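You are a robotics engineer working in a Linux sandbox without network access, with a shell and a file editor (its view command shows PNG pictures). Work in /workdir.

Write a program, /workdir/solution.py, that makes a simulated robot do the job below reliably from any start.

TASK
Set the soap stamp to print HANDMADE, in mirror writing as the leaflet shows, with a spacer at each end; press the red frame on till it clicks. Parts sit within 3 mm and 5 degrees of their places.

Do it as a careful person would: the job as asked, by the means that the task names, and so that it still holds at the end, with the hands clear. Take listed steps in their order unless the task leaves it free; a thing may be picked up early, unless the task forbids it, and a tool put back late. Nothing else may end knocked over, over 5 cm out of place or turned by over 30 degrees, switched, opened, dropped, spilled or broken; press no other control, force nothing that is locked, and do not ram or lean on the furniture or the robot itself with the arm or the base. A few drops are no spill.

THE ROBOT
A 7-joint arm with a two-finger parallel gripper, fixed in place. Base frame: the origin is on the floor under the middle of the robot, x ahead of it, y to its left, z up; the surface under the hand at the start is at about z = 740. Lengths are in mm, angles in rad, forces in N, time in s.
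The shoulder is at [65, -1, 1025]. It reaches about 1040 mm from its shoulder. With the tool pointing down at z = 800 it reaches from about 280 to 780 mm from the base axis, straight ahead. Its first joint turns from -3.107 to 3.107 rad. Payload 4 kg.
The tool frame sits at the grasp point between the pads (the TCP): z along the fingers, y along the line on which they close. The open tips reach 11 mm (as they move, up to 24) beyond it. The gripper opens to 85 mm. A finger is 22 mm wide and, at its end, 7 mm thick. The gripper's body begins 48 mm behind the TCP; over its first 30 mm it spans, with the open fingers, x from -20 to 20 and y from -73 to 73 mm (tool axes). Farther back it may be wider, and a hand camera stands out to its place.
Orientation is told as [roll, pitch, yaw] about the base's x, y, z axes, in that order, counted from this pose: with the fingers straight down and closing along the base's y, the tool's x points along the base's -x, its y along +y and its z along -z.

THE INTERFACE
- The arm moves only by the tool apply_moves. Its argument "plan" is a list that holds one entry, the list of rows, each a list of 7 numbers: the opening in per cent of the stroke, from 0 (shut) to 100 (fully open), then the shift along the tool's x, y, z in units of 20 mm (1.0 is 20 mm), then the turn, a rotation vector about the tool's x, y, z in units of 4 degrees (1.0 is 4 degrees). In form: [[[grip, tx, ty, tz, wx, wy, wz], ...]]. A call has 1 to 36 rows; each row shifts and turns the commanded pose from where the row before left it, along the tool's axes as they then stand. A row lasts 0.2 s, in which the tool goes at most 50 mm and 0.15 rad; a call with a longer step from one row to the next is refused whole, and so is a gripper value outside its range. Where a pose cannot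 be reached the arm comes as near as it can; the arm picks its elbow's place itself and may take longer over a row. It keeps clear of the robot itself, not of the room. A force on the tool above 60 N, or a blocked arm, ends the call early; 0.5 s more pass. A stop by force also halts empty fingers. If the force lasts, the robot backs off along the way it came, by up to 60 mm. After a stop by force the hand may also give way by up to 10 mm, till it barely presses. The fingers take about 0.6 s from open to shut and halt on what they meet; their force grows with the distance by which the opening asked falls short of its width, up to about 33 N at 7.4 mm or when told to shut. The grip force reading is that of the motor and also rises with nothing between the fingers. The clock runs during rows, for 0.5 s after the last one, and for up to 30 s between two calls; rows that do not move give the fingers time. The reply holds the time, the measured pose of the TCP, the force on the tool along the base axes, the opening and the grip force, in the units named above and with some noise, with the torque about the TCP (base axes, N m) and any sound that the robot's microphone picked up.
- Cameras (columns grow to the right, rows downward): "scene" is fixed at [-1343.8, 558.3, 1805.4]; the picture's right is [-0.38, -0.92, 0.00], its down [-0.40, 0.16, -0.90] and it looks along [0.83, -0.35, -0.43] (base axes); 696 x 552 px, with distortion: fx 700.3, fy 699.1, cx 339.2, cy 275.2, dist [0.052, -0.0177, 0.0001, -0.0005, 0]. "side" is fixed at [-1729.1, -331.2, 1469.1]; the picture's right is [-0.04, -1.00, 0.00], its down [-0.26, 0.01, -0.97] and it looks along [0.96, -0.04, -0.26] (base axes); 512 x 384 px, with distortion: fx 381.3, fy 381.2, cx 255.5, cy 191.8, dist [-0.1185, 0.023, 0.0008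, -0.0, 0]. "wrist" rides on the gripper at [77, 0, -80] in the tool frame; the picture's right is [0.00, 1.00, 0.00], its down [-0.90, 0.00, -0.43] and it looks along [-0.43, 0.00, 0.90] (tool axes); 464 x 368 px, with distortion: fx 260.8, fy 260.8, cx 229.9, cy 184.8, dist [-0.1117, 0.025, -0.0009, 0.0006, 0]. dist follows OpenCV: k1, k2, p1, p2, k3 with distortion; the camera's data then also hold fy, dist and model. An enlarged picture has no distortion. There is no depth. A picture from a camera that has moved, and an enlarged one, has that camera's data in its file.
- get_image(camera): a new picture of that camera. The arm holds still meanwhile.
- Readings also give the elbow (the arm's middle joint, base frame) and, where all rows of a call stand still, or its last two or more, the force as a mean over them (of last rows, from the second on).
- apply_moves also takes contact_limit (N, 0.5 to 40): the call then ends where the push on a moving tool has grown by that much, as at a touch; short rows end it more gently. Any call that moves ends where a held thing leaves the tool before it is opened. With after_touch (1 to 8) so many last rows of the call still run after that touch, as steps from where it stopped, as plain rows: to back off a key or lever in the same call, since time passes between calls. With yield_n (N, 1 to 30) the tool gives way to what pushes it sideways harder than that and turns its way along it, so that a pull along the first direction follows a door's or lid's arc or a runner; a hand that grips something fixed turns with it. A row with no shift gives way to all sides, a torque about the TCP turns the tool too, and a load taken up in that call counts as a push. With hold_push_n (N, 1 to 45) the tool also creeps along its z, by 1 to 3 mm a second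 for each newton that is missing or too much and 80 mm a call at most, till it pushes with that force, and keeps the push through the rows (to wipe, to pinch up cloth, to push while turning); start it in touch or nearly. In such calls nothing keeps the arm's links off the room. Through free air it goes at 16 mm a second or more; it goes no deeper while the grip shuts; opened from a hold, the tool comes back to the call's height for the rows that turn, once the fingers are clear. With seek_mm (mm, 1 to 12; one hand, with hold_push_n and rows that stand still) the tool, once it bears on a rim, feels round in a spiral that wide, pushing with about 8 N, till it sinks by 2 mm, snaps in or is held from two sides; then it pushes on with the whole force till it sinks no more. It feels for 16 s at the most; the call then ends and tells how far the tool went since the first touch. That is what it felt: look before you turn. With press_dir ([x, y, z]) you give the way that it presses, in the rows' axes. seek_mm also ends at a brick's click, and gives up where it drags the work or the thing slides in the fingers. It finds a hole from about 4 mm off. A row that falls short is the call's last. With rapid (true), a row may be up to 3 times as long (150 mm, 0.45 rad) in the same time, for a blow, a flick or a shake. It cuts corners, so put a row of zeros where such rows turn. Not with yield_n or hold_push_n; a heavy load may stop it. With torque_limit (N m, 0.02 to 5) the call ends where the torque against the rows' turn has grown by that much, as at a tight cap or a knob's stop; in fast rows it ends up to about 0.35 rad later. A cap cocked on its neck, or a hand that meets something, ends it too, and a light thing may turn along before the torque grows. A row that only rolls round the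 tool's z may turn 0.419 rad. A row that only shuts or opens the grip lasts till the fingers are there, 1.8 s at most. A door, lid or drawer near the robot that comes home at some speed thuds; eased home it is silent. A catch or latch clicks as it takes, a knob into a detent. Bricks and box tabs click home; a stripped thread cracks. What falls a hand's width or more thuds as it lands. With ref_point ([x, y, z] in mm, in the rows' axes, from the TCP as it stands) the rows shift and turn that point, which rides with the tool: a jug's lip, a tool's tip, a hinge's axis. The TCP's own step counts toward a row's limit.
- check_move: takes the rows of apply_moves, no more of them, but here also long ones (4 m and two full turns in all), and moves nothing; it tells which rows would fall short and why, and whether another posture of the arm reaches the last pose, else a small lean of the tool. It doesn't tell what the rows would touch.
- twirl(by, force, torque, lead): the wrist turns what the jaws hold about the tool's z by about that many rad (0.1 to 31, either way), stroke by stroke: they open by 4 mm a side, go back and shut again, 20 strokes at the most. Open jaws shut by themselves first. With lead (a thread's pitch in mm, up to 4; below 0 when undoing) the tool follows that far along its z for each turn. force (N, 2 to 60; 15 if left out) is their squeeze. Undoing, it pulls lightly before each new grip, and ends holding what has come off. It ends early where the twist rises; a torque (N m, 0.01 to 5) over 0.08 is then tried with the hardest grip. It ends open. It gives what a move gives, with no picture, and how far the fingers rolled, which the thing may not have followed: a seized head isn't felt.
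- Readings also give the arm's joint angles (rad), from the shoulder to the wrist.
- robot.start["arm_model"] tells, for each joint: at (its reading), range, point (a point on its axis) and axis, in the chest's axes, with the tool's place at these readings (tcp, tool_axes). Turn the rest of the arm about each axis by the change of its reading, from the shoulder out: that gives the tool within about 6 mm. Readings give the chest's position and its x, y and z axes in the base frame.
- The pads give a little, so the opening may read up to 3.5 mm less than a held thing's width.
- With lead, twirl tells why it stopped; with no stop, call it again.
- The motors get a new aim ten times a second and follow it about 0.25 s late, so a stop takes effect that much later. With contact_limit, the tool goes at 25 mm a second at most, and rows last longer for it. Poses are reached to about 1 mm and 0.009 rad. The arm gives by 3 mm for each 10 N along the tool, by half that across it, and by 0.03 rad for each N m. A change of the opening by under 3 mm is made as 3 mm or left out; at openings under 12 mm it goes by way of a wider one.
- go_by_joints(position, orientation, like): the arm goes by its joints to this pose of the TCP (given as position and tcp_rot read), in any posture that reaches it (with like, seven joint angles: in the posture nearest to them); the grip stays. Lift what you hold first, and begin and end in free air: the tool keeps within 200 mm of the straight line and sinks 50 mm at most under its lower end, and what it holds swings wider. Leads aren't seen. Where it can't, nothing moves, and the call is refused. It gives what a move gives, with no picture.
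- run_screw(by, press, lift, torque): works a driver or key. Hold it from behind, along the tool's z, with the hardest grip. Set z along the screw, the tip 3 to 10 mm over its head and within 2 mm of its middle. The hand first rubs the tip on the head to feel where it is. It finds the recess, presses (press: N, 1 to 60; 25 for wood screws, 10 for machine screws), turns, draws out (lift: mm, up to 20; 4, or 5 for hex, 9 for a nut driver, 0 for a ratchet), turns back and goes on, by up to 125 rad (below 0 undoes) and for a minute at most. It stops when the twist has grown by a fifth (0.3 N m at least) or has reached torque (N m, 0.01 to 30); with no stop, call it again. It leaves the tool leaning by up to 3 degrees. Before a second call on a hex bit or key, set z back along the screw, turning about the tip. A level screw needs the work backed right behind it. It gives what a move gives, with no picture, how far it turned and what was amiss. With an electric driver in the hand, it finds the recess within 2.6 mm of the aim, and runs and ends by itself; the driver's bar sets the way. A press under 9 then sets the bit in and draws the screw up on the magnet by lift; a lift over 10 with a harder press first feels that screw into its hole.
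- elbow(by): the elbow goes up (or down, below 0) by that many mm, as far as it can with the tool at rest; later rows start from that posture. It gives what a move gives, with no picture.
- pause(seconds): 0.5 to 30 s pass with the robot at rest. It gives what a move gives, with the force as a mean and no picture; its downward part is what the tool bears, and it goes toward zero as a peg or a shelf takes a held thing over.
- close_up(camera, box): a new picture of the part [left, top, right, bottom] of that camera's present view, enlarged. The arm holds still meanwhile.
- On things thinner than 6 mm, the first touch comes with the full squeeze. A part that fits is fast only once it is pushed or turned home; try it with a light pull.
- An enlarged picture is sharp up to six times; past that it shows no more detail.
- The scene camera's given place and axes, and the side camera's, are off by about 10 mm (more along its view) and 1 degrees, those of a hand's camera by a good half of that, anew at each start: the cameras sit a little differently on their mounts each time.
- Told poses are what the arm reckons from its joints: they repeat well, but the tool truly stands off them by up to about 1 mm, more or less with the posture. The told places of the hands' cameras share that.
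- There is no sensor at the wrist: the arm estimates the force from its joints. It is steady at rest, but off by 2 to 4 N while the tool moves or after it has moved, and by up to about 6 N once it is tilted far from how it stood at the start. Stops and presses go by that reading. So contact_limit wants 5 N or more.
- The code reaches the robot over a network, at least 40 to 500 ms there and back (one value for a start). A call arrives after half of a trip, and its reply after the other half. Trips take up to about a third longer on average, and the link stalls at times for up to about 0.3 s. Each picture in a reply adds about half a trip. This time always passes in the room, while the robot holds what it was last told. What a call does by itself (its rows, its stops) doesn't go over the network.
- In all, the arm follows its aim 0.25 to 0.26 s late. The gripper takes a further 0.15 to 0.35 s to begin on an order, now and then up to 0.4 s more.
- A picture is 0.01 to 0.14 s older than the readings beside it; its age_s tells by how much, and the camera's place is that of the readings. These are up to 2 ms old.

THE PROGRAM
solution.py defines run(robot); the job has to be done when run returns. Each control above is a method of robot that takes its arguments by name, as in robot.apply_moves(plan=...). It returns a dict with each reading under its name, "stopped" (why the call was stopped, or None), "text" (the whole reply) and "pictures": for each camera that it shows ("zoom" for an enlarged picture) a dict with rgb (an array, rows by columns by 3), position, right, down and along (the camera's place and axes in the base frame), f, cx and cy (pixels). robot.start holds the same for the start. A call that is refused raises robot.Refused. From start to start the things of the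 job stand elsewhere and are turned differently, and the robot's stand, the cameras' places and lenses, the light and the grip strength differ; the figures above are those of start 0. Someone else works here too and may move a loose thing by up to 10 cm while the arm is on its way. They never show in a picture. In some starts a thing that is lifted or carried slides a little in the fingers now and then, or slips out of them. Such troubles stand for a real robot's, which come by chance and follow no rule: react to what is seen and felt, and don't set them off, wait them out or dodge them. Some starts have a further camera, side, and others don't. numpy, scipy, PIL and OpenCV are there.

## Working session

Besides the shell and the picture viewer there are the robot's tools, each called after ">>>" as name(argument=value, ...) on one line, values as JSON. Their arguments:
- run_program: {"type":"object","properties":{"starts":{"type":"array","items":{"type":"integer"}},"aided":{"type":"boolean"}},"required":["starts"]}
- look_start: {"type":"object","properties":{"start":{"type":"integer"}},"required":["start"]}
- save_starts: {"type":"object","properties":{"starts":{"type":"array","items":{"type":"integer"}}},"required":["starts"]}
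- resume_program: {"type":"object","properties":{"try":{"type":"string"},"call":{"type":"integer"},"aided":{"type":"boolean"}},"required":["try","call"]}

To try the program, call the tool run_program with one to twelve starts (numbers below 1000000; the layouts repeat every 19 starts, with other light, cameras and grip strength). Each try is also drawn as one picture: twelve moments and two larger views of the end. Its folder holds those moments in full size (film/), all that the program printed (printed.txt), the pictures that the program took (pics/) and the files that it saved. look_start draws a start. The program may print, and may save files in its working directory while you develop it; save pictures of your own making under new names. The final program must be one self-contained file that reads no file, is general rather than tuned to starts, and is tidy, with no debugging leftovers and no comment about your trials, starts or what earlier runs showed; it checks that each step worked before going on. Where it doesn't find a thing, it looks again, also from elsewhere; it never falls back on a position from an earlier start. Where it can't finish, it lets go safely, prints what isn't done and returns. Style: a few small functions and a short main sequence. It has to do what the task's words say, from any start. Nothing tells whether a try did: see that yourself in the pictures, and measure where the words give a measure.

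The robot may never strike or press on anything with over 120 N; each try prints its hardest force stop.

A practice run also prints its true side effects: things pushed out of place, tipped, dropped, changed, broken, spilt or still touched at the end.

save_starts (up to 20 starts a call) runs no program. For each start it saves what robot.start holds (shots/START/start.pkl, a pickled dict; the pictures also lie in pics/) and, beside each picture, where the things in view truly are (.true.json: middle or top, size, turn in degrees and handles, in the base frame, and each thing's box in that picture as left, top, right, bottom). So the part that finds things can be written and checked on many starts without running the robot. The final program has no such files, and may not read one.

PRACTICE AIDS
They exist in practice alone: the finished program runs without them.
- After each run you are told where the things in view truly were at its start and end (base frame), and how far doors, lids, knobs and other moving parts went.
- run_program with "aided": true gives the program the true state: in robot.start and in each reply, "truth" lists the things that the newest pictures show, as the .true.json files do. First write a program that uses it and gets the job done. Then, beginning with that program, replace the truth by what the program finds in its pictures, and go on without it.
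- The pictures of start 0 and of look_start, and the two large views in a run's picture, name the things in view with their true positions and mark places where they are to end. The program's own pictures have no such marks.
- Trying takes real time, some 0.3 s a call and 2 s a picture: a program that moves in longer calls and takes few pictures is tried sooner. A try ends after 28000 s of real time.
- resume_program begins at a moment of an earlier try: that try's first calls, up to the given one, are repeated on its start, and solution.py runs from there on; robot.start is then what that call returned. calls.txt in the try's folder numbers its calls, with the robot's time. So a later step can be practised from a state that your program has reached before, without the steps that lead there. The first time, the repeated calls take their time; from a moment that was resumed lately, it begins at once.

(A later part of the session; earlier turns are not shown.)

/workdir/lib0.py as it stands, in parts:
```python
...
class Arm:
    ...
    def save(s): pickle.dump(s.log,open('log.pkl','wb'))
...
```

View /workdir/v/ends.png

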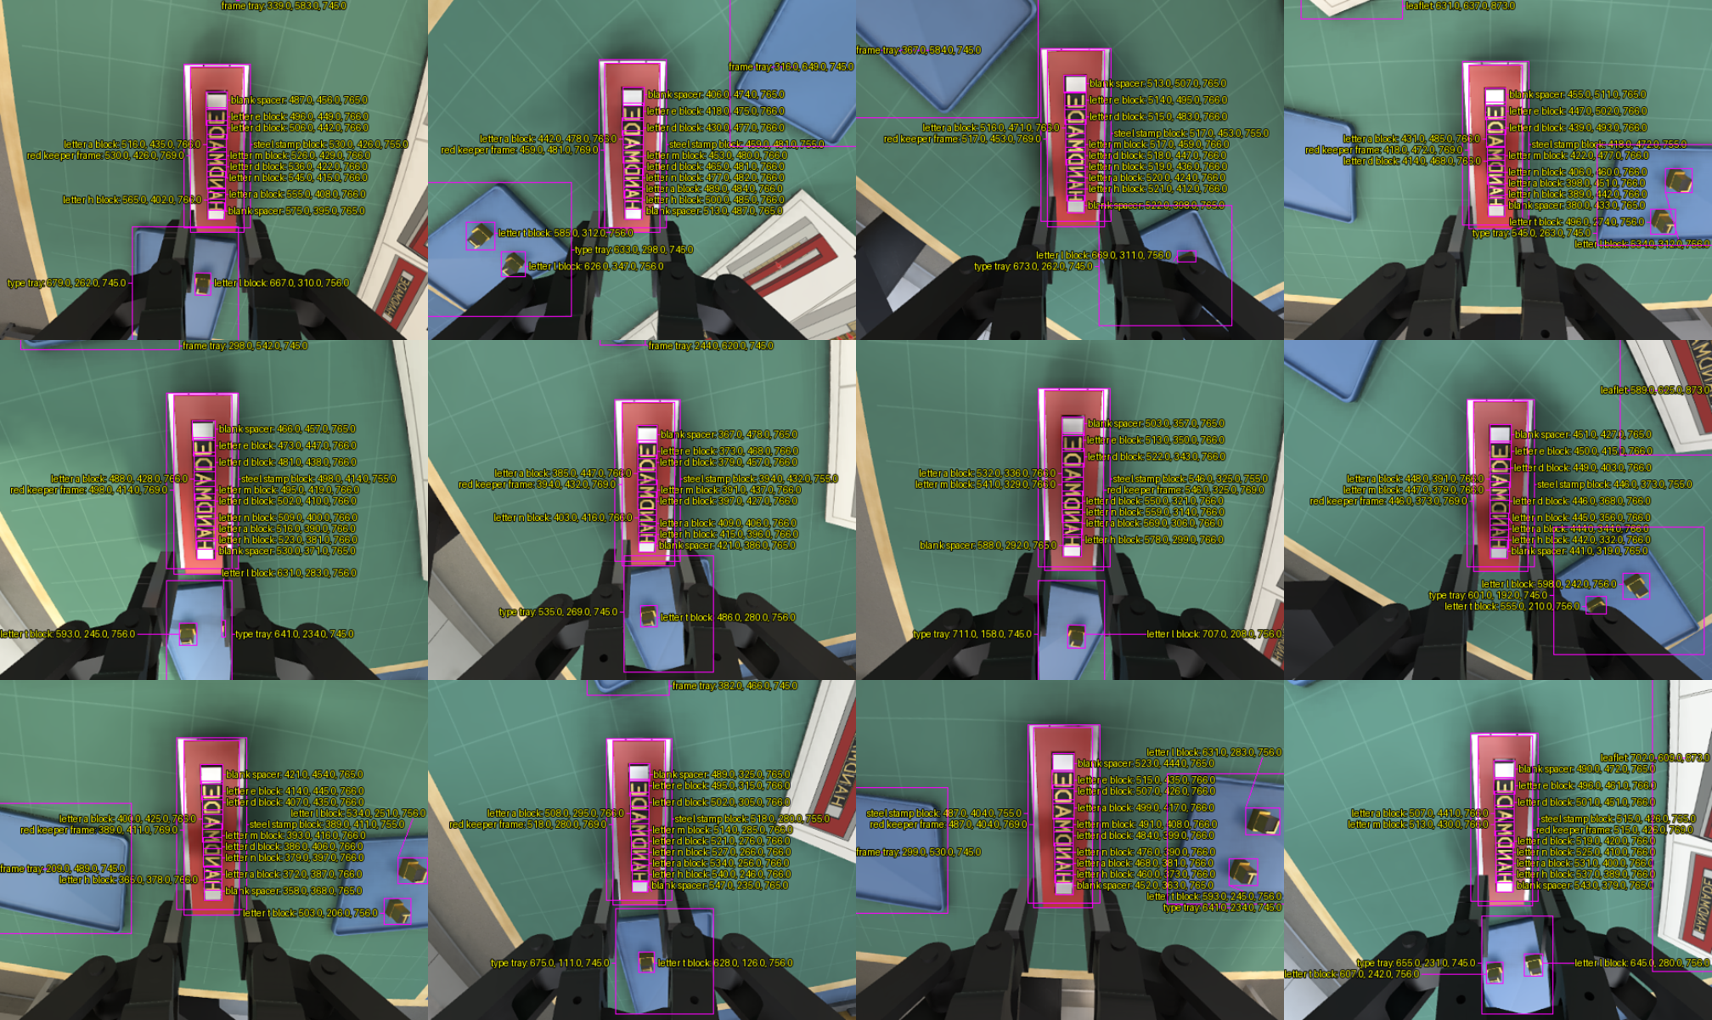

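View /workdir/runs/039_start134/film.png

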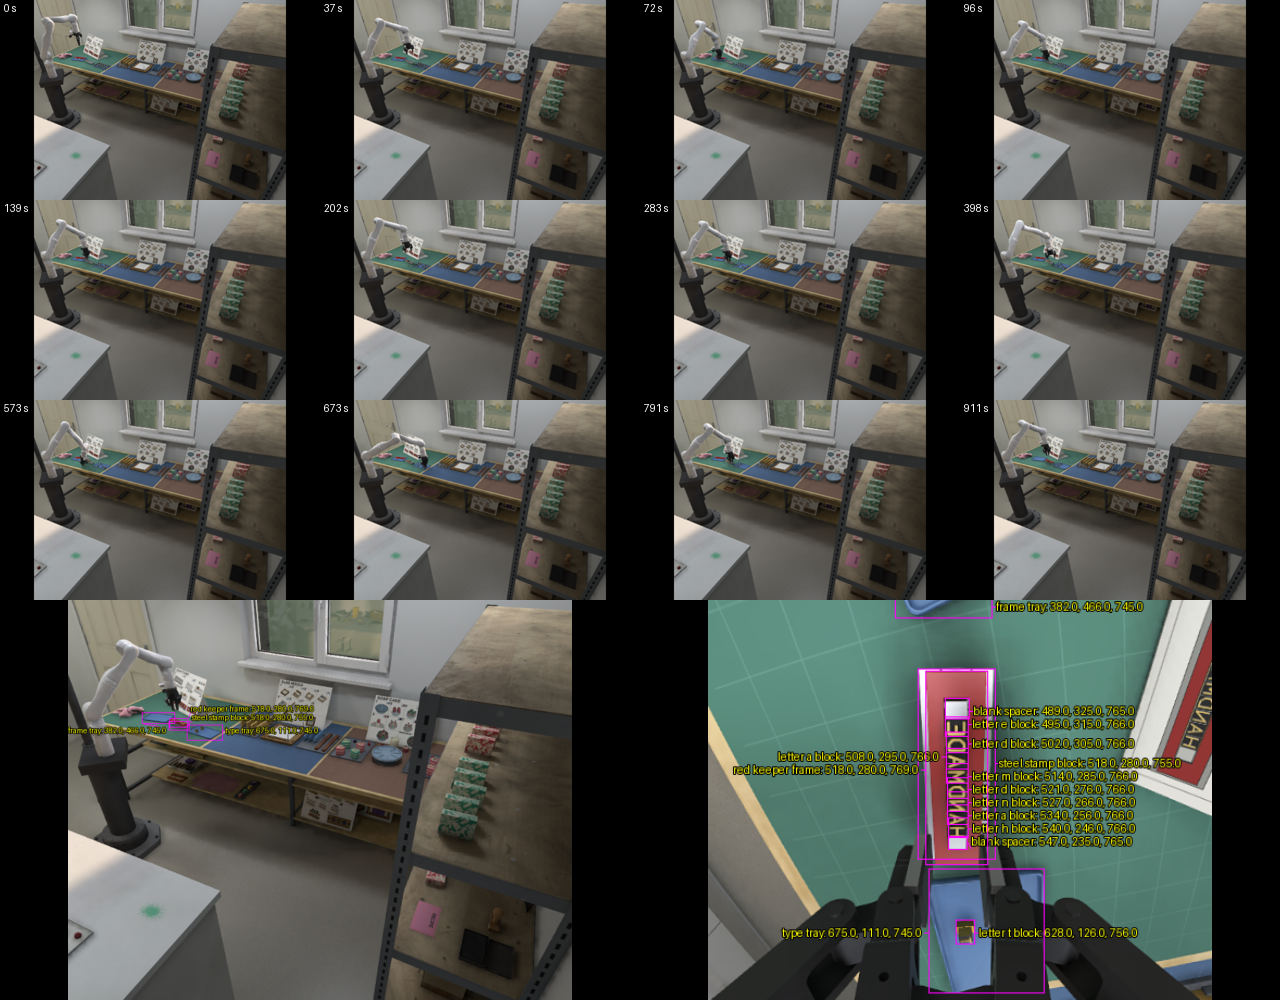

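>>> run_program(starts=[137,138,139,140,141,142,143,144,145,146,147,148])

```text
start 137: the program ran to its end; ended at 721 s after 406 calls; force stops 0; side effects: none; picture: runs/040_start137/film.png
truly, at the start (base frame, mm): steel stamp block middle [441.0, 374.0, 755.0], turned -125.0 degrees; letter e block middle [621.0, 130.0, 756.0], turned -54.0 degrees; letter d block middle [577.0, 98.0, 756.0], turned -54.0 degrees; letter a block middle [626.0, 30.0, 756.0], turned -54.0 degrees; letter m block middle [572.0, 198.0, 756.0], turned -54.0 degrees; letter d block middle [670.0, 61.0, 756.0], turned -54.0 degrees; letter n block middle [528.0, 167.0, 756.0], turned -54.0 degrees; letter a block middle [645.0, 95.0, 756.0], turned -54.0 degrees; letter h block middle [601.0, 64.0, 756.0], turned -54.0 degrees; blank spacer middle [211.0, 477.0, 755.0], turned -35.0 degrees; blank spacer middle [260.0, 442.0, 755.0], turned -35.0 degrees; red keeper frame middle [267.0, 504.0, 749.0], turned -35.0 degrees; letter t block middle [553.0, 132.0, 756.0], turned -54.0 degrees; type tray middle [599.0, 114.0, 745.0], turned -54.0 degrees; letter l block middle [597.0, 164.0, 756.0], turned -54.0 degrees; wing nut middle [821.0, 43.0, 758.0], turned -135.0 degrees
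truly, at the end (base frame, mm): steel stamp block middle [442.0, 375.0, 755.0], turned -125.0 degrees; letter e block middle [465.0, 409.0, 766.0], turned -125.0 degrees; letter d block middle [459.0, 399.0, 766.0], turned -125.0 degrees; letter a block middle [425.0, 351.0, 766.0], turned -125.0 degrees; letter m block middle [445.0, 380.0, 766.0], turned -125.0 degrees; letter d block middle [438.0, 370.0, 766.0], turned -125.0 degrees; letter n block middle [432.0, 360.0, 766.0], turned -125.0 degrees; letter a block middle [452.0, 389.0, 766.0], turned -125.0 degrees; letter h block middle [418.0, 341.0, 766.0], turned -125.0 degrees; blank spacer middle [472.0, 419.0, 765.0], turned -125.0 degrees; blank spacer middle [411.0, 330.0, 765.0], turned -125.0 degrees; red keeper frame middle [442.0, 375.0, 769.0], turned -125.0 degrees; leaflet middle [617.0, 553.0, 873.0], turned -41.0 degrees; frame tray middle [253.0, 484.0, 745.0], turned -35.0 degrees; letter l block middle [597.0, 164.0, 756.0], turned -54.0 degrees; letter t block middle [553.0, 133.0, 756.0], turned -54.0 degrees

start 138: the program ran to its end; ended at 638 s after 403 calls; force stops 0; side effects: none; picture: runs/040_start138/film.png
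truly, at the start (base frame, mm): steel stamp block middle [540.0, 348.0, 755.0], turned -34.0 degrees; letter e block middle [701.0, 143.0, 756.0], turned -48.0 degrees; letter d block middle [661.0, 106.0, 756.0], turned -48.0 degrees; letter a block middle [717.0, 44.0, 756.0], turned -48.0 degrees; letter m block middle [644.0, 205.0, 756.0], turned -48.0 degrees; letter d block middle [757.0, 81.0, 756.0], turned -48.0 degrees; letter n block middle [604.0, 168.0, 756.0], turned -48.0 degrees; letter a block middle [729.0, 112.0, 756.0], turned -48.0 degrees; letter h block middle [689.0, 75.0, 756.0], turned -48.0 degrees; blank spacer middle [308.0, 465.0, 755.0], turned -24.0 degrees; blank spacer middle [362.0, 441.0, 755.0], turned -24.0 degrees; red keeper frame middle [357.0, 503.0, 749.0], turned -24.0 degrees; letter t block middle [632.0, 137.0, 756.0], turned -48.0 degrees; letter l block middle [672.0, 174.0, 756.0], turned -48.0 degrees; type tray middle [681.0, 124.0, 745.0], turned -48.0 degrees; frame tray middle [347.0, 480.0, 745.0], turned -24.0 degrees
truly, at the end (base frame, mm): steel stamp block middle [540.0, 348.0, 755.0], turned -34.0 degrees; letter e block middle [506.0, 372.0, 766.0], turned -34.0 degrees; letter d block middle [516.0, 365.0, 766.0], turned -34.0 degrees; letter a block middle [564.0, 332.0, 766.0], turned -35.0 degrees; letter m block middle [535.0, 352.0, 766.0], turned -34.0 degrees; letter d block middle [545.0, 345.0, 766.0], turned -34.0 degrees; letter n block middle [555.0, 339.0, 766.0], turned -35.0 degrees; letter a block middle [525.0, 358.0, 766.0], turned -34.0 degrees; letter h block middle [574.0, 325.0, 766.0], turned -34.0 degrees; blank spacer middle [585.0, 318.0, 765.0], turned -35.0 degrees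; blank spacer middle [496.0, 379.0, 765.0], turned -35.0 degrees; red keeper frame middle [540.0, 348.0, 769.0], turned -34.0 degrees; leaflet middle [730.0, 515.0, 873.0], turned -43.0 degrees; letter l block middle [672.0, 174.0, 756.0], turned -48.0 degrees; letter t block middle [632.0, 137.0, 756.0], turned -48.0 degrees; frame tray middle [347.0, 480.0, 745.0], turned -24.0 degrees

start 139: the program ran to its end; ended at 613 s after 399 calls; force stops 0; side effects: none; picture: runs/040_start139/film.png
truly, at the start (base frame, mm): steel stamp block middle [438.0, 405.0, 755.0], turned 64.0 degrees; letter e block middle [589.0, 256.0, 756.0], turned -37.0 degrees; letter d block middle [556.0, 213.0, 756.0], turned -37.0 degrees; letter a block middle [623.0, 162.0, 756.0], turned -37.0 degrees; letter m block middle [522.0, 307.0, 756.0], turned -37.0 degrees; letter d block middle [656.0, 205.0, 756.0], turned -37.0 degrees; letter n block middle [490.0, 264.0, 756.0], turned -37.0 degrees; letter a block middle [623.0, 230.0, 756.0], turned -37.0 degrees; letter h block middle [590.0, 187.0, 756.0], turned -37.0 degrees; blank spacer middle [196.0, 551.0, 755.0], turned -62.0 degrees; blank spacer middle [224.0, 498.0, 755.0], turned -62.0 degrees; red keeper frame middle [258.0, 551.0, 749.0], turned -62.0 degrees; frame tray middle [236.0, 539.0, 745.0], turned -62.0 degrees; letter t block middle [523.0, 238.0, 756.0], turned -37.0 degrees
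truly, at the end (base frame, mm): steel stamp block middle [439.0, 405.0, 755.0], turned 64.0 degrees; letter e block middle [457.0, 443.0, 766.0], turned -116.0 degrees; letter d block middle [452.0, 432.0, 766.0], turned -116.0 degrees; letter a block middle [426.0, 378.0, 766.0], turned -116.0 degrees; letter m block middle [441.0, 411.0, 766.0], turned -116.0 degrees; letter d block middle [436.0, 400.0, 766.0], turned -116.0 degrees; letter n block middle [431.0, 389.0, 766.0], turned -116.0 degrees; letter a block middle [447.0, 421.0, 766.0], turned -116.0 degrees; letter h block middle [421.0, 368.0, 766.0], turned -116.0 degrees; blank spacer middle [415.0, 356.0, 765.0], turned -116.0 degrees; blank spacer middle [462.0, 453.0, 765.0], turned -116.0 degrees; red keeper frame middle [439.0, 405.0, 769.0], turned -116.0 degrees; letter l block middle [556.0, 281.0, 756.0], turned -37.0 degrees; letter t block middle [523.0, 238.0, 756.0], turned -37.0 degrees; type tray middle [573.0, 234.0, 745.0], turned -37.0 degrees; leaflet middle [585.0, 634.0, 873.0], turned -57.0 degrees

start 140: the program ran to its end; ended at 565 s after 393 calls; force stops 0; side effects: none; picture: runs/040_start140/film.png
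truly, at the start (base frame, mm): steel stamp block middle [468.0, 321.0, 755.0], turned 38.0 degrees; letter e block middle [658.0, 174.0, 756.0], turned -53.0 degrees; letter d block middle [615.0, 141.0, 756.0], turned -53.0 degrees; letter a block middle [666.0, 75.0, 756.0], turned -53.0 degrees; letter m block middle [607.0, 241.0, 756.0], turned -53.0 degrees; letter d block middle [709.0, 108.0, 756.0], turned -53.0 degrees; letter n block middle [564.0, 208.0, 756.0], turned -53.0 degrees; letter a block middle [684.0, 141.0, 756.0], turned -53.0 degrees; letter h block middle [641.0, 108.0, 756.0], turned -53.0 degrees; blank spacer middle [303.0, 484.0, 755.0], turned -36.0 degrees; blank spacer middle [351.0, 448.0, 755.0], turned -36.0 degrees; red keeper frame middle [359.0, 511.0, 749.0], turned -36.0 degrees
truly, at the end (base frame, mm): steel stamp block middle [468.0, 321.0, 755.0], turned 38.0 degrees; letter e block middle [501.0, 346.0, 766.0], turned -142.0 degrees; letter d block middle [492.0, 339.0, 766.0], turned -142.0 degrees; letter a block middle [445.0, 303.0, 766.0], turned -142.0 degrees; letter m block middle [473.0, 325.0, 766.0], turned -142.0 degrees; letter d block middle [464.0, 317.0, 766.0], turned -142.0 degrees; letter n block middle [455.0, 310.0, 766.0], turned -142.0 degrees; letter a block middle [482.0, 332.0, 766.0], turned -142.0 degrees; letter h block middle [436.0, 295.0, 766.0], turned -142.0 degrees; blank spacer middle [427.0, 287.0, 765.0], turned -141.0 degrees; blank spacer middle [510.0, 354.0, 765.0], turned -142.0 degrees; red keeper frame middle [468.0, 321.0, 769.0], turned -142.0 degrees; letter t block middle [590.0, 175.0, 756.0], turned -53.0 degrees; letter l block middle [633.0, 208.0, 756.0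], turned -53.0 degrees; frame tray middle [345.0, 490.0, 745.0], turned -36.0 degrees; type tray middle [637.0, 158.0, 745.0], turned -53.0 degrees

start 141: the program ran to its end; ended at 559 s after 399 calls; force stops 0; side effects: none; picture: runs/040_start141/film.png
truly, at the start (base frame, mm): steel stamp block middle [455.0, 543.0, 755.0], turned -166.0 degrees; letter e block middle [623.0, 343.0, 756.0], turned -51.0 degrees; letter d block middle [581.0, 308.0, 756.0], turned -51.0 degrees; letter a block middle [634.0, 243.0, 756.0], turned -51.0 degrees; letter m block middle [570.0, 408.0, 756.0], turned -51.0 degrees; letter d block middle [676.0, 278.0, 756.0], turned -51.0 degrees; letter n block middle [528.0, 374.0, 756.0], turned -51.0 degrees; letter a block middle [649.0, 310.0, 756.0], turned -51.0 degrees; letter h block middle [607.0, 276.0, 756.0], turned -51.0 degrees; blank spacer middle [248.0, 663.0, 755.0], turned -30.0 degrees; blank spacer middle [300.0, 632.0, 755.0], turned -30.0 degrees; red keeper frame middle [302.0, 695.0, 749.0], turned -30.0 degrees; letter t block middle [554.0, 341.0, 756.0], turned -51.0 degrees; letter l block middle [596.0, 375.0, 756.0], turned -51.0 degrees; type tray middle [602.0, 326.0, 745.0], turned -51.0 degrees
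truly, at the end (base frame, mm): steel stamp block middle [455.0, 543.0, 755.0], turned -166.0 degrees; letter e block middle [415.0, 533.0, 766.0], turned 14.0 degrees; letter d block middle [427.0, 536.0, 766.0], turned 14.0 degrees; letter a block middle [484.0, 551.0, 766.0], turned 14.0 degrees; letter m block middle [450.0, 542.0, 766.0], turned 14.0 degrees; letter d block middle [461.0, 545.0, 766.0], turned 14.0 degrees; letter n block middle [473.0, 548.0, 766.0], turned 14.0 degrees; letter a block middle [438.0, 539.0, 766.0], turned 14.0 degrees; letter h block middle [496.0, 553.0, 766.0], turned 14.0 degrees; blank spacer middle [507.0, 557.0, 765.0], turned 14.0 degrees; blank spacer middle [404.0, 530.0, 765.0], turned 14.0 degrees; red keeper frame middle [455.0, 543.0, 769.0], turned 14.0 degrees; letter t block middle [554.0, 341.0, 756.0], turned -51.0 degrees

start 142: the program ran to its end; ended at 563 s after 400 calls; force stops 0; side effects: none; picture: runs/040_start142/film.png
truly, at the start (base frame, mm): steel stamp block middle [456.0, 363.0, 755.0], turned 77.0 degrees; letter e block middle [665.0, 177.0, 756.0], turned -45.0 degrees; letter d block middle [626.0, 139.0, 756.0], turned -45.0 degrees; letter a block middle [686.0, 79.0, 756.0], turned -45.0 degrees; letter m block middle [605.0, 236.0, 756.0], turned -45.0 degrees; letter d block middle [724.0, 117.0, 756.0], turned -45.0 degrees; letter n block middle [567.0, 198.0, 756.0], turned -45.0 degrees; letter a block middle [694.0, 147.0, 756.0], turned -45.0 degrees; letter h block middle [656.0, 109.0, 756.0], turned -45.0 degrees; blank spacer middle [279.0, 522.0, 755.0], turned -33.0 degrees; blank spacer middle [330.0, 490.0, 755.0], turned -33.0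 degrees; red keeper frame middle [334.0, 552.0, 749.0], turned -33.0 degrees; letter t block middle [597.0, 168.0, 756.0], turned -45.0 degrees; letter l block middle [635.0, 206.0, 756.0], turned -45.0 degrees; type tray middle [645.0, 158.0, 745.0], turned -45.0 degrees; frame tray middle [321.0, 531.0, 745.0], turned -33.0 degrees
truly, at the end (base frame, mm): steel stamp block middle [456.0, 364.0, 755.0], turned 77.0 degrees; letter e block middle [465.0, 403.0, 766.0], turned -104.0 degrees; letter d block middle [463.0, 391.0, 766.0], turned -104.0 degrees; letter a block middle [449.0, 334.0, 766.0], turned -104.0 degrees; letter m block middle [457.0, 368.0, 766.0], turned -104.0 degrees; letter d block middle [455.0, 357.0, 766.0], turned -104.0 degrees; letter n block middle [452.0, 345.0, 766.0], turned -104.0 degrees; letter a block middle [460.0, 380.0, 766.0], turned -104.0 degrees; letter h block middle [446.0, 322.0, 766.0], turned -104.0 degrees; blank spacer middle [443.0, 311.0, 765.0], turned -104.0 degrees; blank spacer middle [468.0, 415.0, 765.0], turned -104.0 degrees; red keeper frame middle [456.0, 364.0, 769.0], turned -103.0 degrees; frame tray middle [321.0, 531.0, 745.0], turned -33.0 degrees; letter l block middle [635.0, 206.0, 756.0], turned -45.0 degrees; letter t block middle [597.0, 168.0, 756.0], turned -45.0 degrees; leaflet middle [717.0, 522.0, 873.0], turned -61.0 degrees

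start 143: the program ran to its end; ended at 590 s after 394 calls; force stops 0; side effects: none; picture: runs/040_start143/film.png
truly, at the start (base frame, mm): steel stamp block middle [443.0, 397.0, 755.0], turned -123.0 degrees; letter e block middle [618.0, 207.0, 756.0], turned -50.0 degrees; letter d block middle [577.0, 172.0, 756.0], turned -50.0 degrees; letter a block middle [631.0, 108.0, 756.0], turned -50.0 degrees; letter m block middle [564.0, 271.0, 756.0], turned -50.0 degrees; letter d block middle [672.0, 142.0, 756.0], turned -50.0 degrees; letter n block middle [523.0, 236.0, 756.0], turned -50.0 degrees; letter a block middle [645.0, 175.0, 756.0], turned -50.0 degrees; letter h block middle [604.0, 140.0, 756.0], turned -50.0 degrees; blank spacer middle [261.0, 515.0, 755.0], turned -47.0 degrees; blank spacer middle [302.0, 471.0, 755.0], turned -47.0 degrees; red keeper frame middle [321.0, 531.0, 749.0], turned -47.0 degrees; frame tray middle [303.0, 514.0, 745.0], turned -47.0 degrees; washcloth middle [112.0, 702.0, 761.0], its own corners [[184.0, 695.0, 743.0], [80.0, 676.0, 743.0], [-19.0, 733.0, 749.0], [197.0, 793.0, 745.0]], 40% lying open; letter t block middle [550.0, 204.0, 756.0], turned -50.0 degrees
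truly, at the end (base frame, mm): steel stamp block middle [443.0, 397.0, 755.0], turned -123.0 degrees; letter e block middle [465.0, 431.0, 766.0], turned -123.0 degrees; letter d block middle [459.0, 421.0, 766.0], turned -123.0 degrees; letter a block middle [427.0, 371.0, 766.0], turned -123.0 degrees; letter m block middle [446.0, 401.0, 766.0], turned -123.0 degrees; letter d block middle [439.0, 391.0, 766.0], turned -123.0 degrees; letter n block middle [433.0, 381.0, 766.0], turned -123.0 degrees; letter a block middle [452.0, 411.0, 766.0], turned -123.0 degrees; letter h block middle [420.0, 362.0, 766.0], turned -123.0 degrees; blank spacer middle [414.0, 351.0, 765.0], turned -123.0 degrees; blank spacer middle [471.0, 441.0, 765.0], turned -123.0 degrees; red keeper frame middle [443.0, 397.0, 769.0], turned -123.0 degrees; frame tray middle [303.0, 514.0, 745.0], turned -47.0 degrees; letter l block middle [591.0, 239.0, 756.0], turned -50.0 degrees; letter t block middle [550.0, 204.0, 756.0], turned -50.0 degrees; leaflet middle [616.0, 604.0, 873.0], turned -43.0 degrees

start 144: the program ran to its end; ended at 837 s after 492 calls; force stops 0; side effects: none; picture: runs/040_start144/film.png
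truly, at the start (base frame, mm): steel stamp block middle [530.0, 426.0, 755.0], turned -35.0 degrees; letter e block middle [698.0, 281.0, 756.0], turned -44.0 degrees; letter d block middle [660.0, 242.0, 756.0], turned -44.0 degrees; letter a block middle [721.0, 184.0, 756.0], turned -44.0 degrees; letter m block middle [637.0, 340.0, 756.0], turned -44.0 degrees; letter d block middle [758.0, 223.0, 756.0], turned -44.0 degrees; letter n block middle [600.0, 301.0, 756.0], turned -44.0 degrees; letter a block middle [728.0, 252.0, 756.0], turned -44.0 degrees; letter h block middle [690.0, 213.0, 756.0], turned -44.0 degrees; blank spacer middle [304.0, 551.0, 755.0], turned -8.0 degrees; blank spacer middle [363.0, 542.0, 755.0], turned -8.0 degrees; red keeper frame middle [341.0, 601.0, 749.0], turned -8.0 degrees; frame tray middle [338.0, 576.0, 745.0], turned -8.0 degrees; washcloth middle [183.0, 772.0, 761.0], its own corners [[255.0, 765.0, 743.0], [151.0, 746.0, 743.0], [52.0, 804.0, 749.0], [268.0, 864.0, 745.0]], 40% lying open
truly, at the end (base frame, mm): steel stamp block middle [530.0, 426.0, 755.0], turned -35.0 degrees; letter e block middle [496.0, 449.0, 766.0], turned -35.0 degrees; letter d block middle [505.0, 442.0, 766.0], turned -35.0 degrees; letter a block middle [554.0, 409.0, 766.0], turned -35.0 degrees; letter m block middle [525.0, 429.0, 766.0], turned -35.0 degrees; letter d block middle [535.0, 422.0, 766.0], turned -35.0 degrees; letter n block middle [545.0, 416.0, 766.0], turned -35.0 degrees; letter a block middle [515.0, 436.0, 766.0], turned -35.0 degrees; letter h block middle [564.0, 402.0, 766.0], turned -35.0 degrees; blank spacer middle [575.0, 395.0, 765.0], turned -35.0 degrees; blank spacer middle [486.0,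 456.0, 765.0], turned -35.0 degrees; red keeper frame middle [530.0, 426.0, 769.0], turned -35.0 degrees; letter l block middle [667.0, 310.0, 756.0], turned -44.0 degrees; letter t block middle [630.0, 272.0, 756.0], turned -44.0 degrees; type tray middle [679.0, 262.0, 745.0], turned -44.0 degrees; frame tray middle [338.0, 576.0, 745.0], turned -8.0 degrees
Trying again: a part slipped out of the fingers
Trying again: a part slipped out of the fingers

start 145: the program ran to its end; ended at 716 s after 421 calls; force stops 0; side effects: none; picture: runs/040_start145/film.png
truly, at the start (base frame, mm): steel stamp block middle [459.0, 481.0, 755.0], turned -173.0 degrees; letter e block middle [653.0, 315.0, 756.0], turned -50.0 degrees; letter d block middle [612.0, 280.0, 756.0], turned -50.0 degrees; letter a block middle [666.0, 216.0, 756.0], turned -50.0 degrees; letter m block middle [599.0, 379.0, 756.0], turned -50.0 degrees; letter d block middle [708.0, 251.0, 756.0], turned -50.0 degrees; letter n block middle [558.0, 344.0, 756.0], turned -50.0 degrees; letter a block middle [680.0, 283.0, 756.0], turned -50.0 degrees; letter h block middle [639.0, 248.0, 756.0], turned -50.0 degrees; blank spacer middle [279.0, 629.0, 755.0], turned -16.0 degrees; blank spacer middle [337.0, 612.0, 755.0], turned -16.0 degrees; red keeper frame middle [323.0, 673.0, 749.0], turned -16.0 degrees; letter t block middle [585.0, 312.0, 756.0], turned -50.0 degrees
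truly, at the end (base frame, mm): steel stamp block middle [459.0, 480.0, 755.0], turned -173.0 degrees; letter e block middle [418.0, 476.0, 766.0], turned 7.0 degrees; letter d block middle [430.0, 477.0, 766.0], turned 7.0 degrees; letter a block middle [488.0, 484.0, 766.0], turned 7.0 degrees; letter m block middle [453.0, 480.0, 766.0], turned 7.0 degrees; letter d block middle [465.0, 481.0, 766.0], turned 7.0 degrees; letter n block middle [477.0, 482.0, 766.0], turned 7.0 degrees; letter a block middle [441.0, 479.0, 766.0], turned 7.0 degrees; letter h block middle [500.0, 485.0, 766.0], turned 7.0 degrees; blank spacer middle [513.0, 487.0, 765.0], turned 7.0 degrees; blank spacer middle [406.0, 474.0, 765.0], turned 7.0 degrees; red keeper frame middle [459.0, 480.0, 769.0], turned 7.0 degrees; letter t block middle [585.0, 312.0, 756.0], turned -50.0 degrees; letter l block middle [626.0, 347.0, 756.0], turned -50.0 degrees; frame tray middle [316.0, 649.0, 745.0], turned -16.0 degrees; type tray middle [633.0, 298.0, 745.0], turned -50.0 degrees

start 146: the program ran to its end; ended at 539 s after 402 calls; force stops 0; side effects: none; picture: runs/040_start146/film.png
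truly, at the start (base frame, mm): steel stamp block middle [517.0, 452.0, 755.0], turned 95.0 degrees; letter e block middle [695.0, 278.0, 756.0], turned -52.0 degrees; letter d block middle [652.0, 245.0, 756.0], turned -52.0 degrees; letter a block middle [703.0, 179.0, 756.0], turned -52.0 degrees; letter m block middle [643.0, 345.0, 756.0], turned -52.0 degrees; letter d block middle [746.0, 212.0, 756.0], turned -52.0 degrees; letter n block middle [601.0, 312.0, 756.0], turned -52.0 degrees; letter a block middle [720.0, 245.0, 756.0], turned -52.0 degrees; letter h block middle [678.0, 212.0, 756.0], turned -52.0 degrees; blank spacer middle [324.0, 583.0, 755.0], turned -44.0 degrees; blank spacer middle [368.0, 541.0, 755.0], turned -44.0 degrees; red keeper frame middle [384.0, 602.0, 749.0], turned -44.0 degrees; frame tray middle [367.0, 584.0, 745.0], turned -44.0 degrees; letter t block middle [626.0, 278.0, 756.0], turned -52.0 degrees; letter l block middle [669.0, 311.0, 756.0], turned -52.0 degrees
truly, at the end (base frame, mm): steel stamp block middle [517.0, 453.0, 755.0], turned 95.0 degrees; letter e block middle [514.0, 495.0, 766.0], turned -86.0 degrees; letter d block middle [515.0, 483.0, 766.0], turned -86.0 degrees; letter a block middle [520.0, 424.0, 766.0], turned -86.0 degrees; letter m block middle [517.0, 459.0, 766.0], turned -86.0 degrees; letter d block middle [518.0, 448.0, 766.0], turned -86.0 degrees; letter n block middle [519.0, 436.0, 766.0], turned -86.0 degrees; letter a block middle [516.0, 471.0, 766.0], turned -86.0 degrees; letter h block middle [521.0, 412.0, 766.0], turned -86.0 degrees; blank spacer middle [521.0, 399.0, 765.0], turned -85.0 degrees; blank spacer middle [513.0, 507.0, 765.0], turned -86.0 degrees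; red keeper frame middle [517.0, 453.0, 769.0], turned -85.0 degrees; letter t block middle [626.0, 278.0, 756.0], turned -52.0 degrees; letter l block middle [669.0, 311.0, 756.0], turned -52.0 degrees; frame tray middle [367.0, 584.0, 745.0], turned -44.0 degrees; type tray middle [673.0, 262.0, 745.0], turned -52.0 degrees

start 147: the program ran to its end; ended at 555 s after 399 calls; force stops 0; side effects: none; picture: runs/040_start147/film.png
truly, at the start (base frame, mm): steel stamp block middle [417.0, 472.0, 755.0], turned -134.0 degrees; letter e block middle [564.0, 283.0, 756.0], turned -45.0 degrees; letter d block middle [526.0, 244.0, 756.0], turned -45.0 degrees; letter a block middle [585.0, 185.0, 756.0], turned -45.0 degrees; letter m block middle [505.0, 342.0, 756.0], turned -45.0 degrees; letter d block middle [623.0, 223.0, 756.0], turned -45.0 degrees; letter n block middle [466.0, 304.0, 756.0], turned -45.0 degrees; letter a block middle [594.0, 253.0, 756.0], turned -45.0 degrees; letter h block middle [555.0, 215.0, 756.0], turned -45.0 degrees; blank spacer middle [188.0, 652.0, 755.0], turned -59.0 degrees; blank spacer middle [219.0, 601.0, 755.0], turned -59.0 degrees; red keeper frame middle [251.0, 655.0, 749.0], turned -59.0 degrees; frame tray middle [229.0, 642.0, 745.0], turned -59.0 degrees
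truly, at the end (base frame, mm): steel stamp block middle [418.0, 472.0, 755.0], turned -134.0 degrees; letter e block middle [446.0, 501.0, 766.0], turned -134.0 degrees; letter d block middle [438.0, 493.0, 766.0], turned -134.0 degrees; letter a block middle [397.0, 450.0, 766.0], turned -134.0 degrees; letter m block middle [421.0, 476.0, 766.0], turned -134.0 degrees; letter d block middle [413.0, 467.0, 766.0], turned -134.0 degrees; letter n block middle [405.0, 459.0, 766.0], turned -134.0 degrees; letter a block middle [430.0, 484.0, 766.0], turned -134.0 degrees; letter h block middle [389.0, 442.0, 766.0], turned -134.0 degrees; blank spacer middle [380.0, 433.0, 765.0], turned -134.0 degrees; blank spacer middle [454.0, 510.0, 765.0], turned -134.0 degrees; red keeper frame middle [418.0, 472.0, 769.0], turned -134.0 degrees; letter l block middle [534.0, 312.0, 756.0], turned -45.0 degrees; letter t block middle [496.0, 274.0, 756.0], turned -45.0 degrees; leaflet middle [631.0, 637.0, 873.0], turned -30.0 degrees; type tray middle [545.0, 263.0, 745.0], turned -45.0 degrees

start 148: the program ran to its end; ended at 704 s after 430 calls; force stops 0; side effects: none; picture: runs/040_start148/film.png
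truly, at the start (base frame, mm): steel stamp block middle [498.0, 414.0, 755.0], turned -53.0 degrees; letter e block middle [660.0, 253.0, 756.0], turned -45.0 degrees; letter d block middle [622.0, 215.0, 756.0], turned -45.0 degrees; letter a block middle [682.0, 156.0, 756.0], turned -45.0 degrees; letter m block middle [601.0, 313.0, 756.0], turned -45.0 degrees; letter d block middle [720.0, 194.0, 756.0], turned -45.0 degrees; letter n block middle [563.0, 274.0, 756.0], turned -45.0 degrees; letter a block middle [690.0, 223.0, 756.0], turned -45.0 degrees; letter h block middle [652.0, 185.0, 756.0], turned -45.0 degrees; blank spacer middle [256.0, 545.0, 755.0], turned -49.0 degrees; blank spacer middle [295.0, 500.0, 755.0], turned -49.0 degrees; red keeper frame middle [317.0, 558.0, 749.0], turned -49.0 degrees; letter t block middle [593.0, 245.0, 756.0], turned -45.0 degrees; type tray middle [641.0, 234.0, 745.0], turned -45.0 degrees; letter l block middle [631.0, 283.0, 756.0], turned -45.0 degrees
truly, at the end (base frame, mm): steel stamp block middle [430.0, 401.0, 755.0], turned -56.0 degrees; letter e block middle [406.0, 436.0, 766.0], turned -56.0 degrees; letter d block middle [413.0, 426.0, 766.0], turned -56.0 degrees; letter a block middle [446.0, 377.0, 766.0], turned -56.0 degrees; letter m block middle [426.0, 406.0, 766.0], turned -56.0 degrees; letter d block middle [432.0, 396.0, 766.0], turned -56.0 degrees; letter n block middle [440.0, 387.0, 766.0], turned -56.0 degrees; letter a block middle [420.0, 416.0, 766.0], turned -56.0 degrees; letter h block middle [452.0, 367.0, 766.0], turned -56.0 degrees; blank spacer middle [460.0, 356.0, 765.0], turned -56.0 degrees; blank spacer middle [400.0, 446.0, 765.0], turned -56.0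 degrees; red keeper frame middle [430.0, 401.0, 769.0], turned -56.0 degrees; frame tray middle [298.0, 542.0, 745.0], turned -49.0 degrees; letter t block middle [593.0, 245.0, 756.0], turned -45.0 degrees; letter l block middle [631.0, 283.0, 756.0], turned -45.0 degrees; type tray middle [641.0, 234.0, 745.0], turned -45.0 degrees
```

```bash
cd /workdir; md5sum solution.py; python3 - <<'EOF'
from PIL import Image
ims = [Image.open(f"runs/040_start{s}/film.png").crop((708, 600, 1212, 1000)).resize((428, 340)) for s in range(137, 149)]
W = Image.new("RGB", (428 * 4, 340 * 3))
for i, im in enumerate(ims): W.paste(im, (428 * (i % 4), 340 * (i // 4)))
W.save("v/ends.png")
import glob
fs = sorted(glob.glob("runs/040_start148/pics/*zoom*.png")); print(len(fs), [f.split("/")[-1] for f in fs[:40]])
EOF
```

```text
47927442896053ee0c9804be8fa21ba2  solution.py
139 ['005_zoom.png', '006_zoom.png', '008_zoom.png', '011_zoom.png', '013_zoom.png', '016_zoom.png', '018_zoom.png', '021_zoom.png', '023_zoom.png', '025_zoom.png', '028_zoom.png', '037_zoom.png', '038_zoom.png', '040_zoom.png', '043_zoom.png', '045_zoom.png', '048_zoom.png', '050_zoom.png', '053_zoom.png', '055_zoom.png', '057_zoom.png', '060_zoom.png', '069_zoom.png', '072_zoom.png', '074_zoom.png', '076_zoom.png', '077_zoom.png', '080_zoom.png', '082_zoom.png', '092_zoom.png', '095_zoom.png', '108_zoom.png', '109_zoom.png', '111_zoom.png', '113_zoom.png', '116_zoom.png', '117_zoom.png', '118_zoom.png', '119_zoom.png', '120_zoom.png']
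```

View /workdir/v/ends.png

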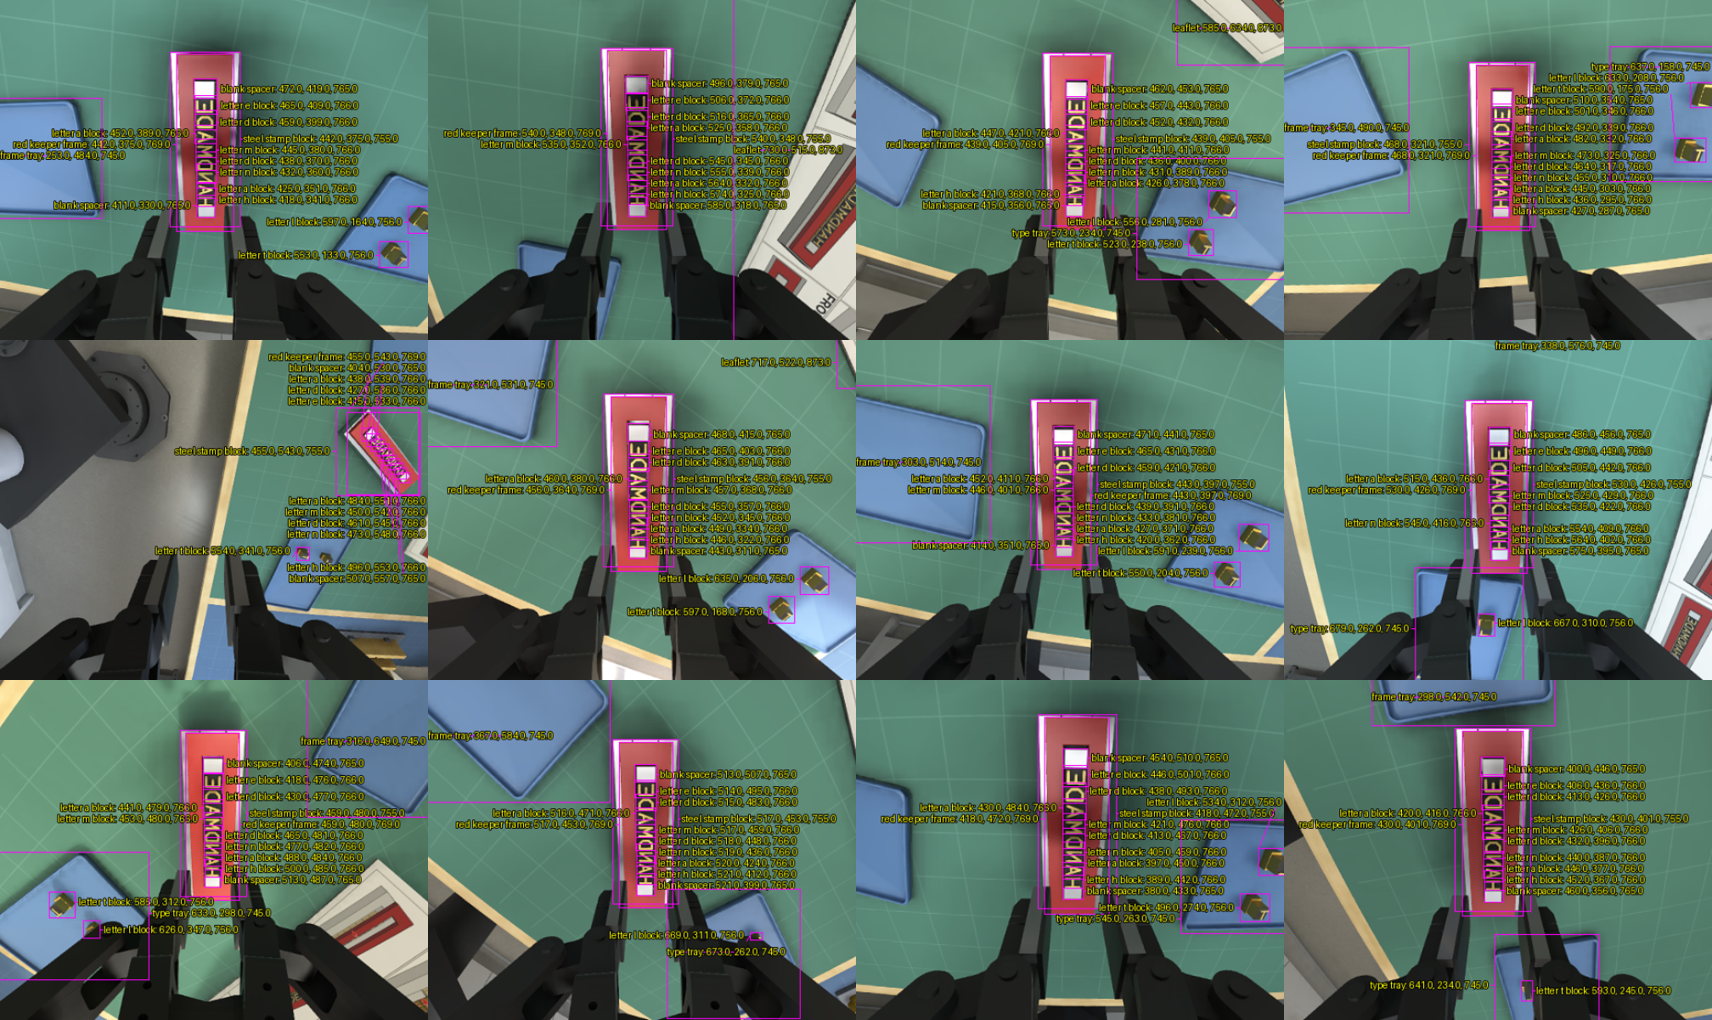

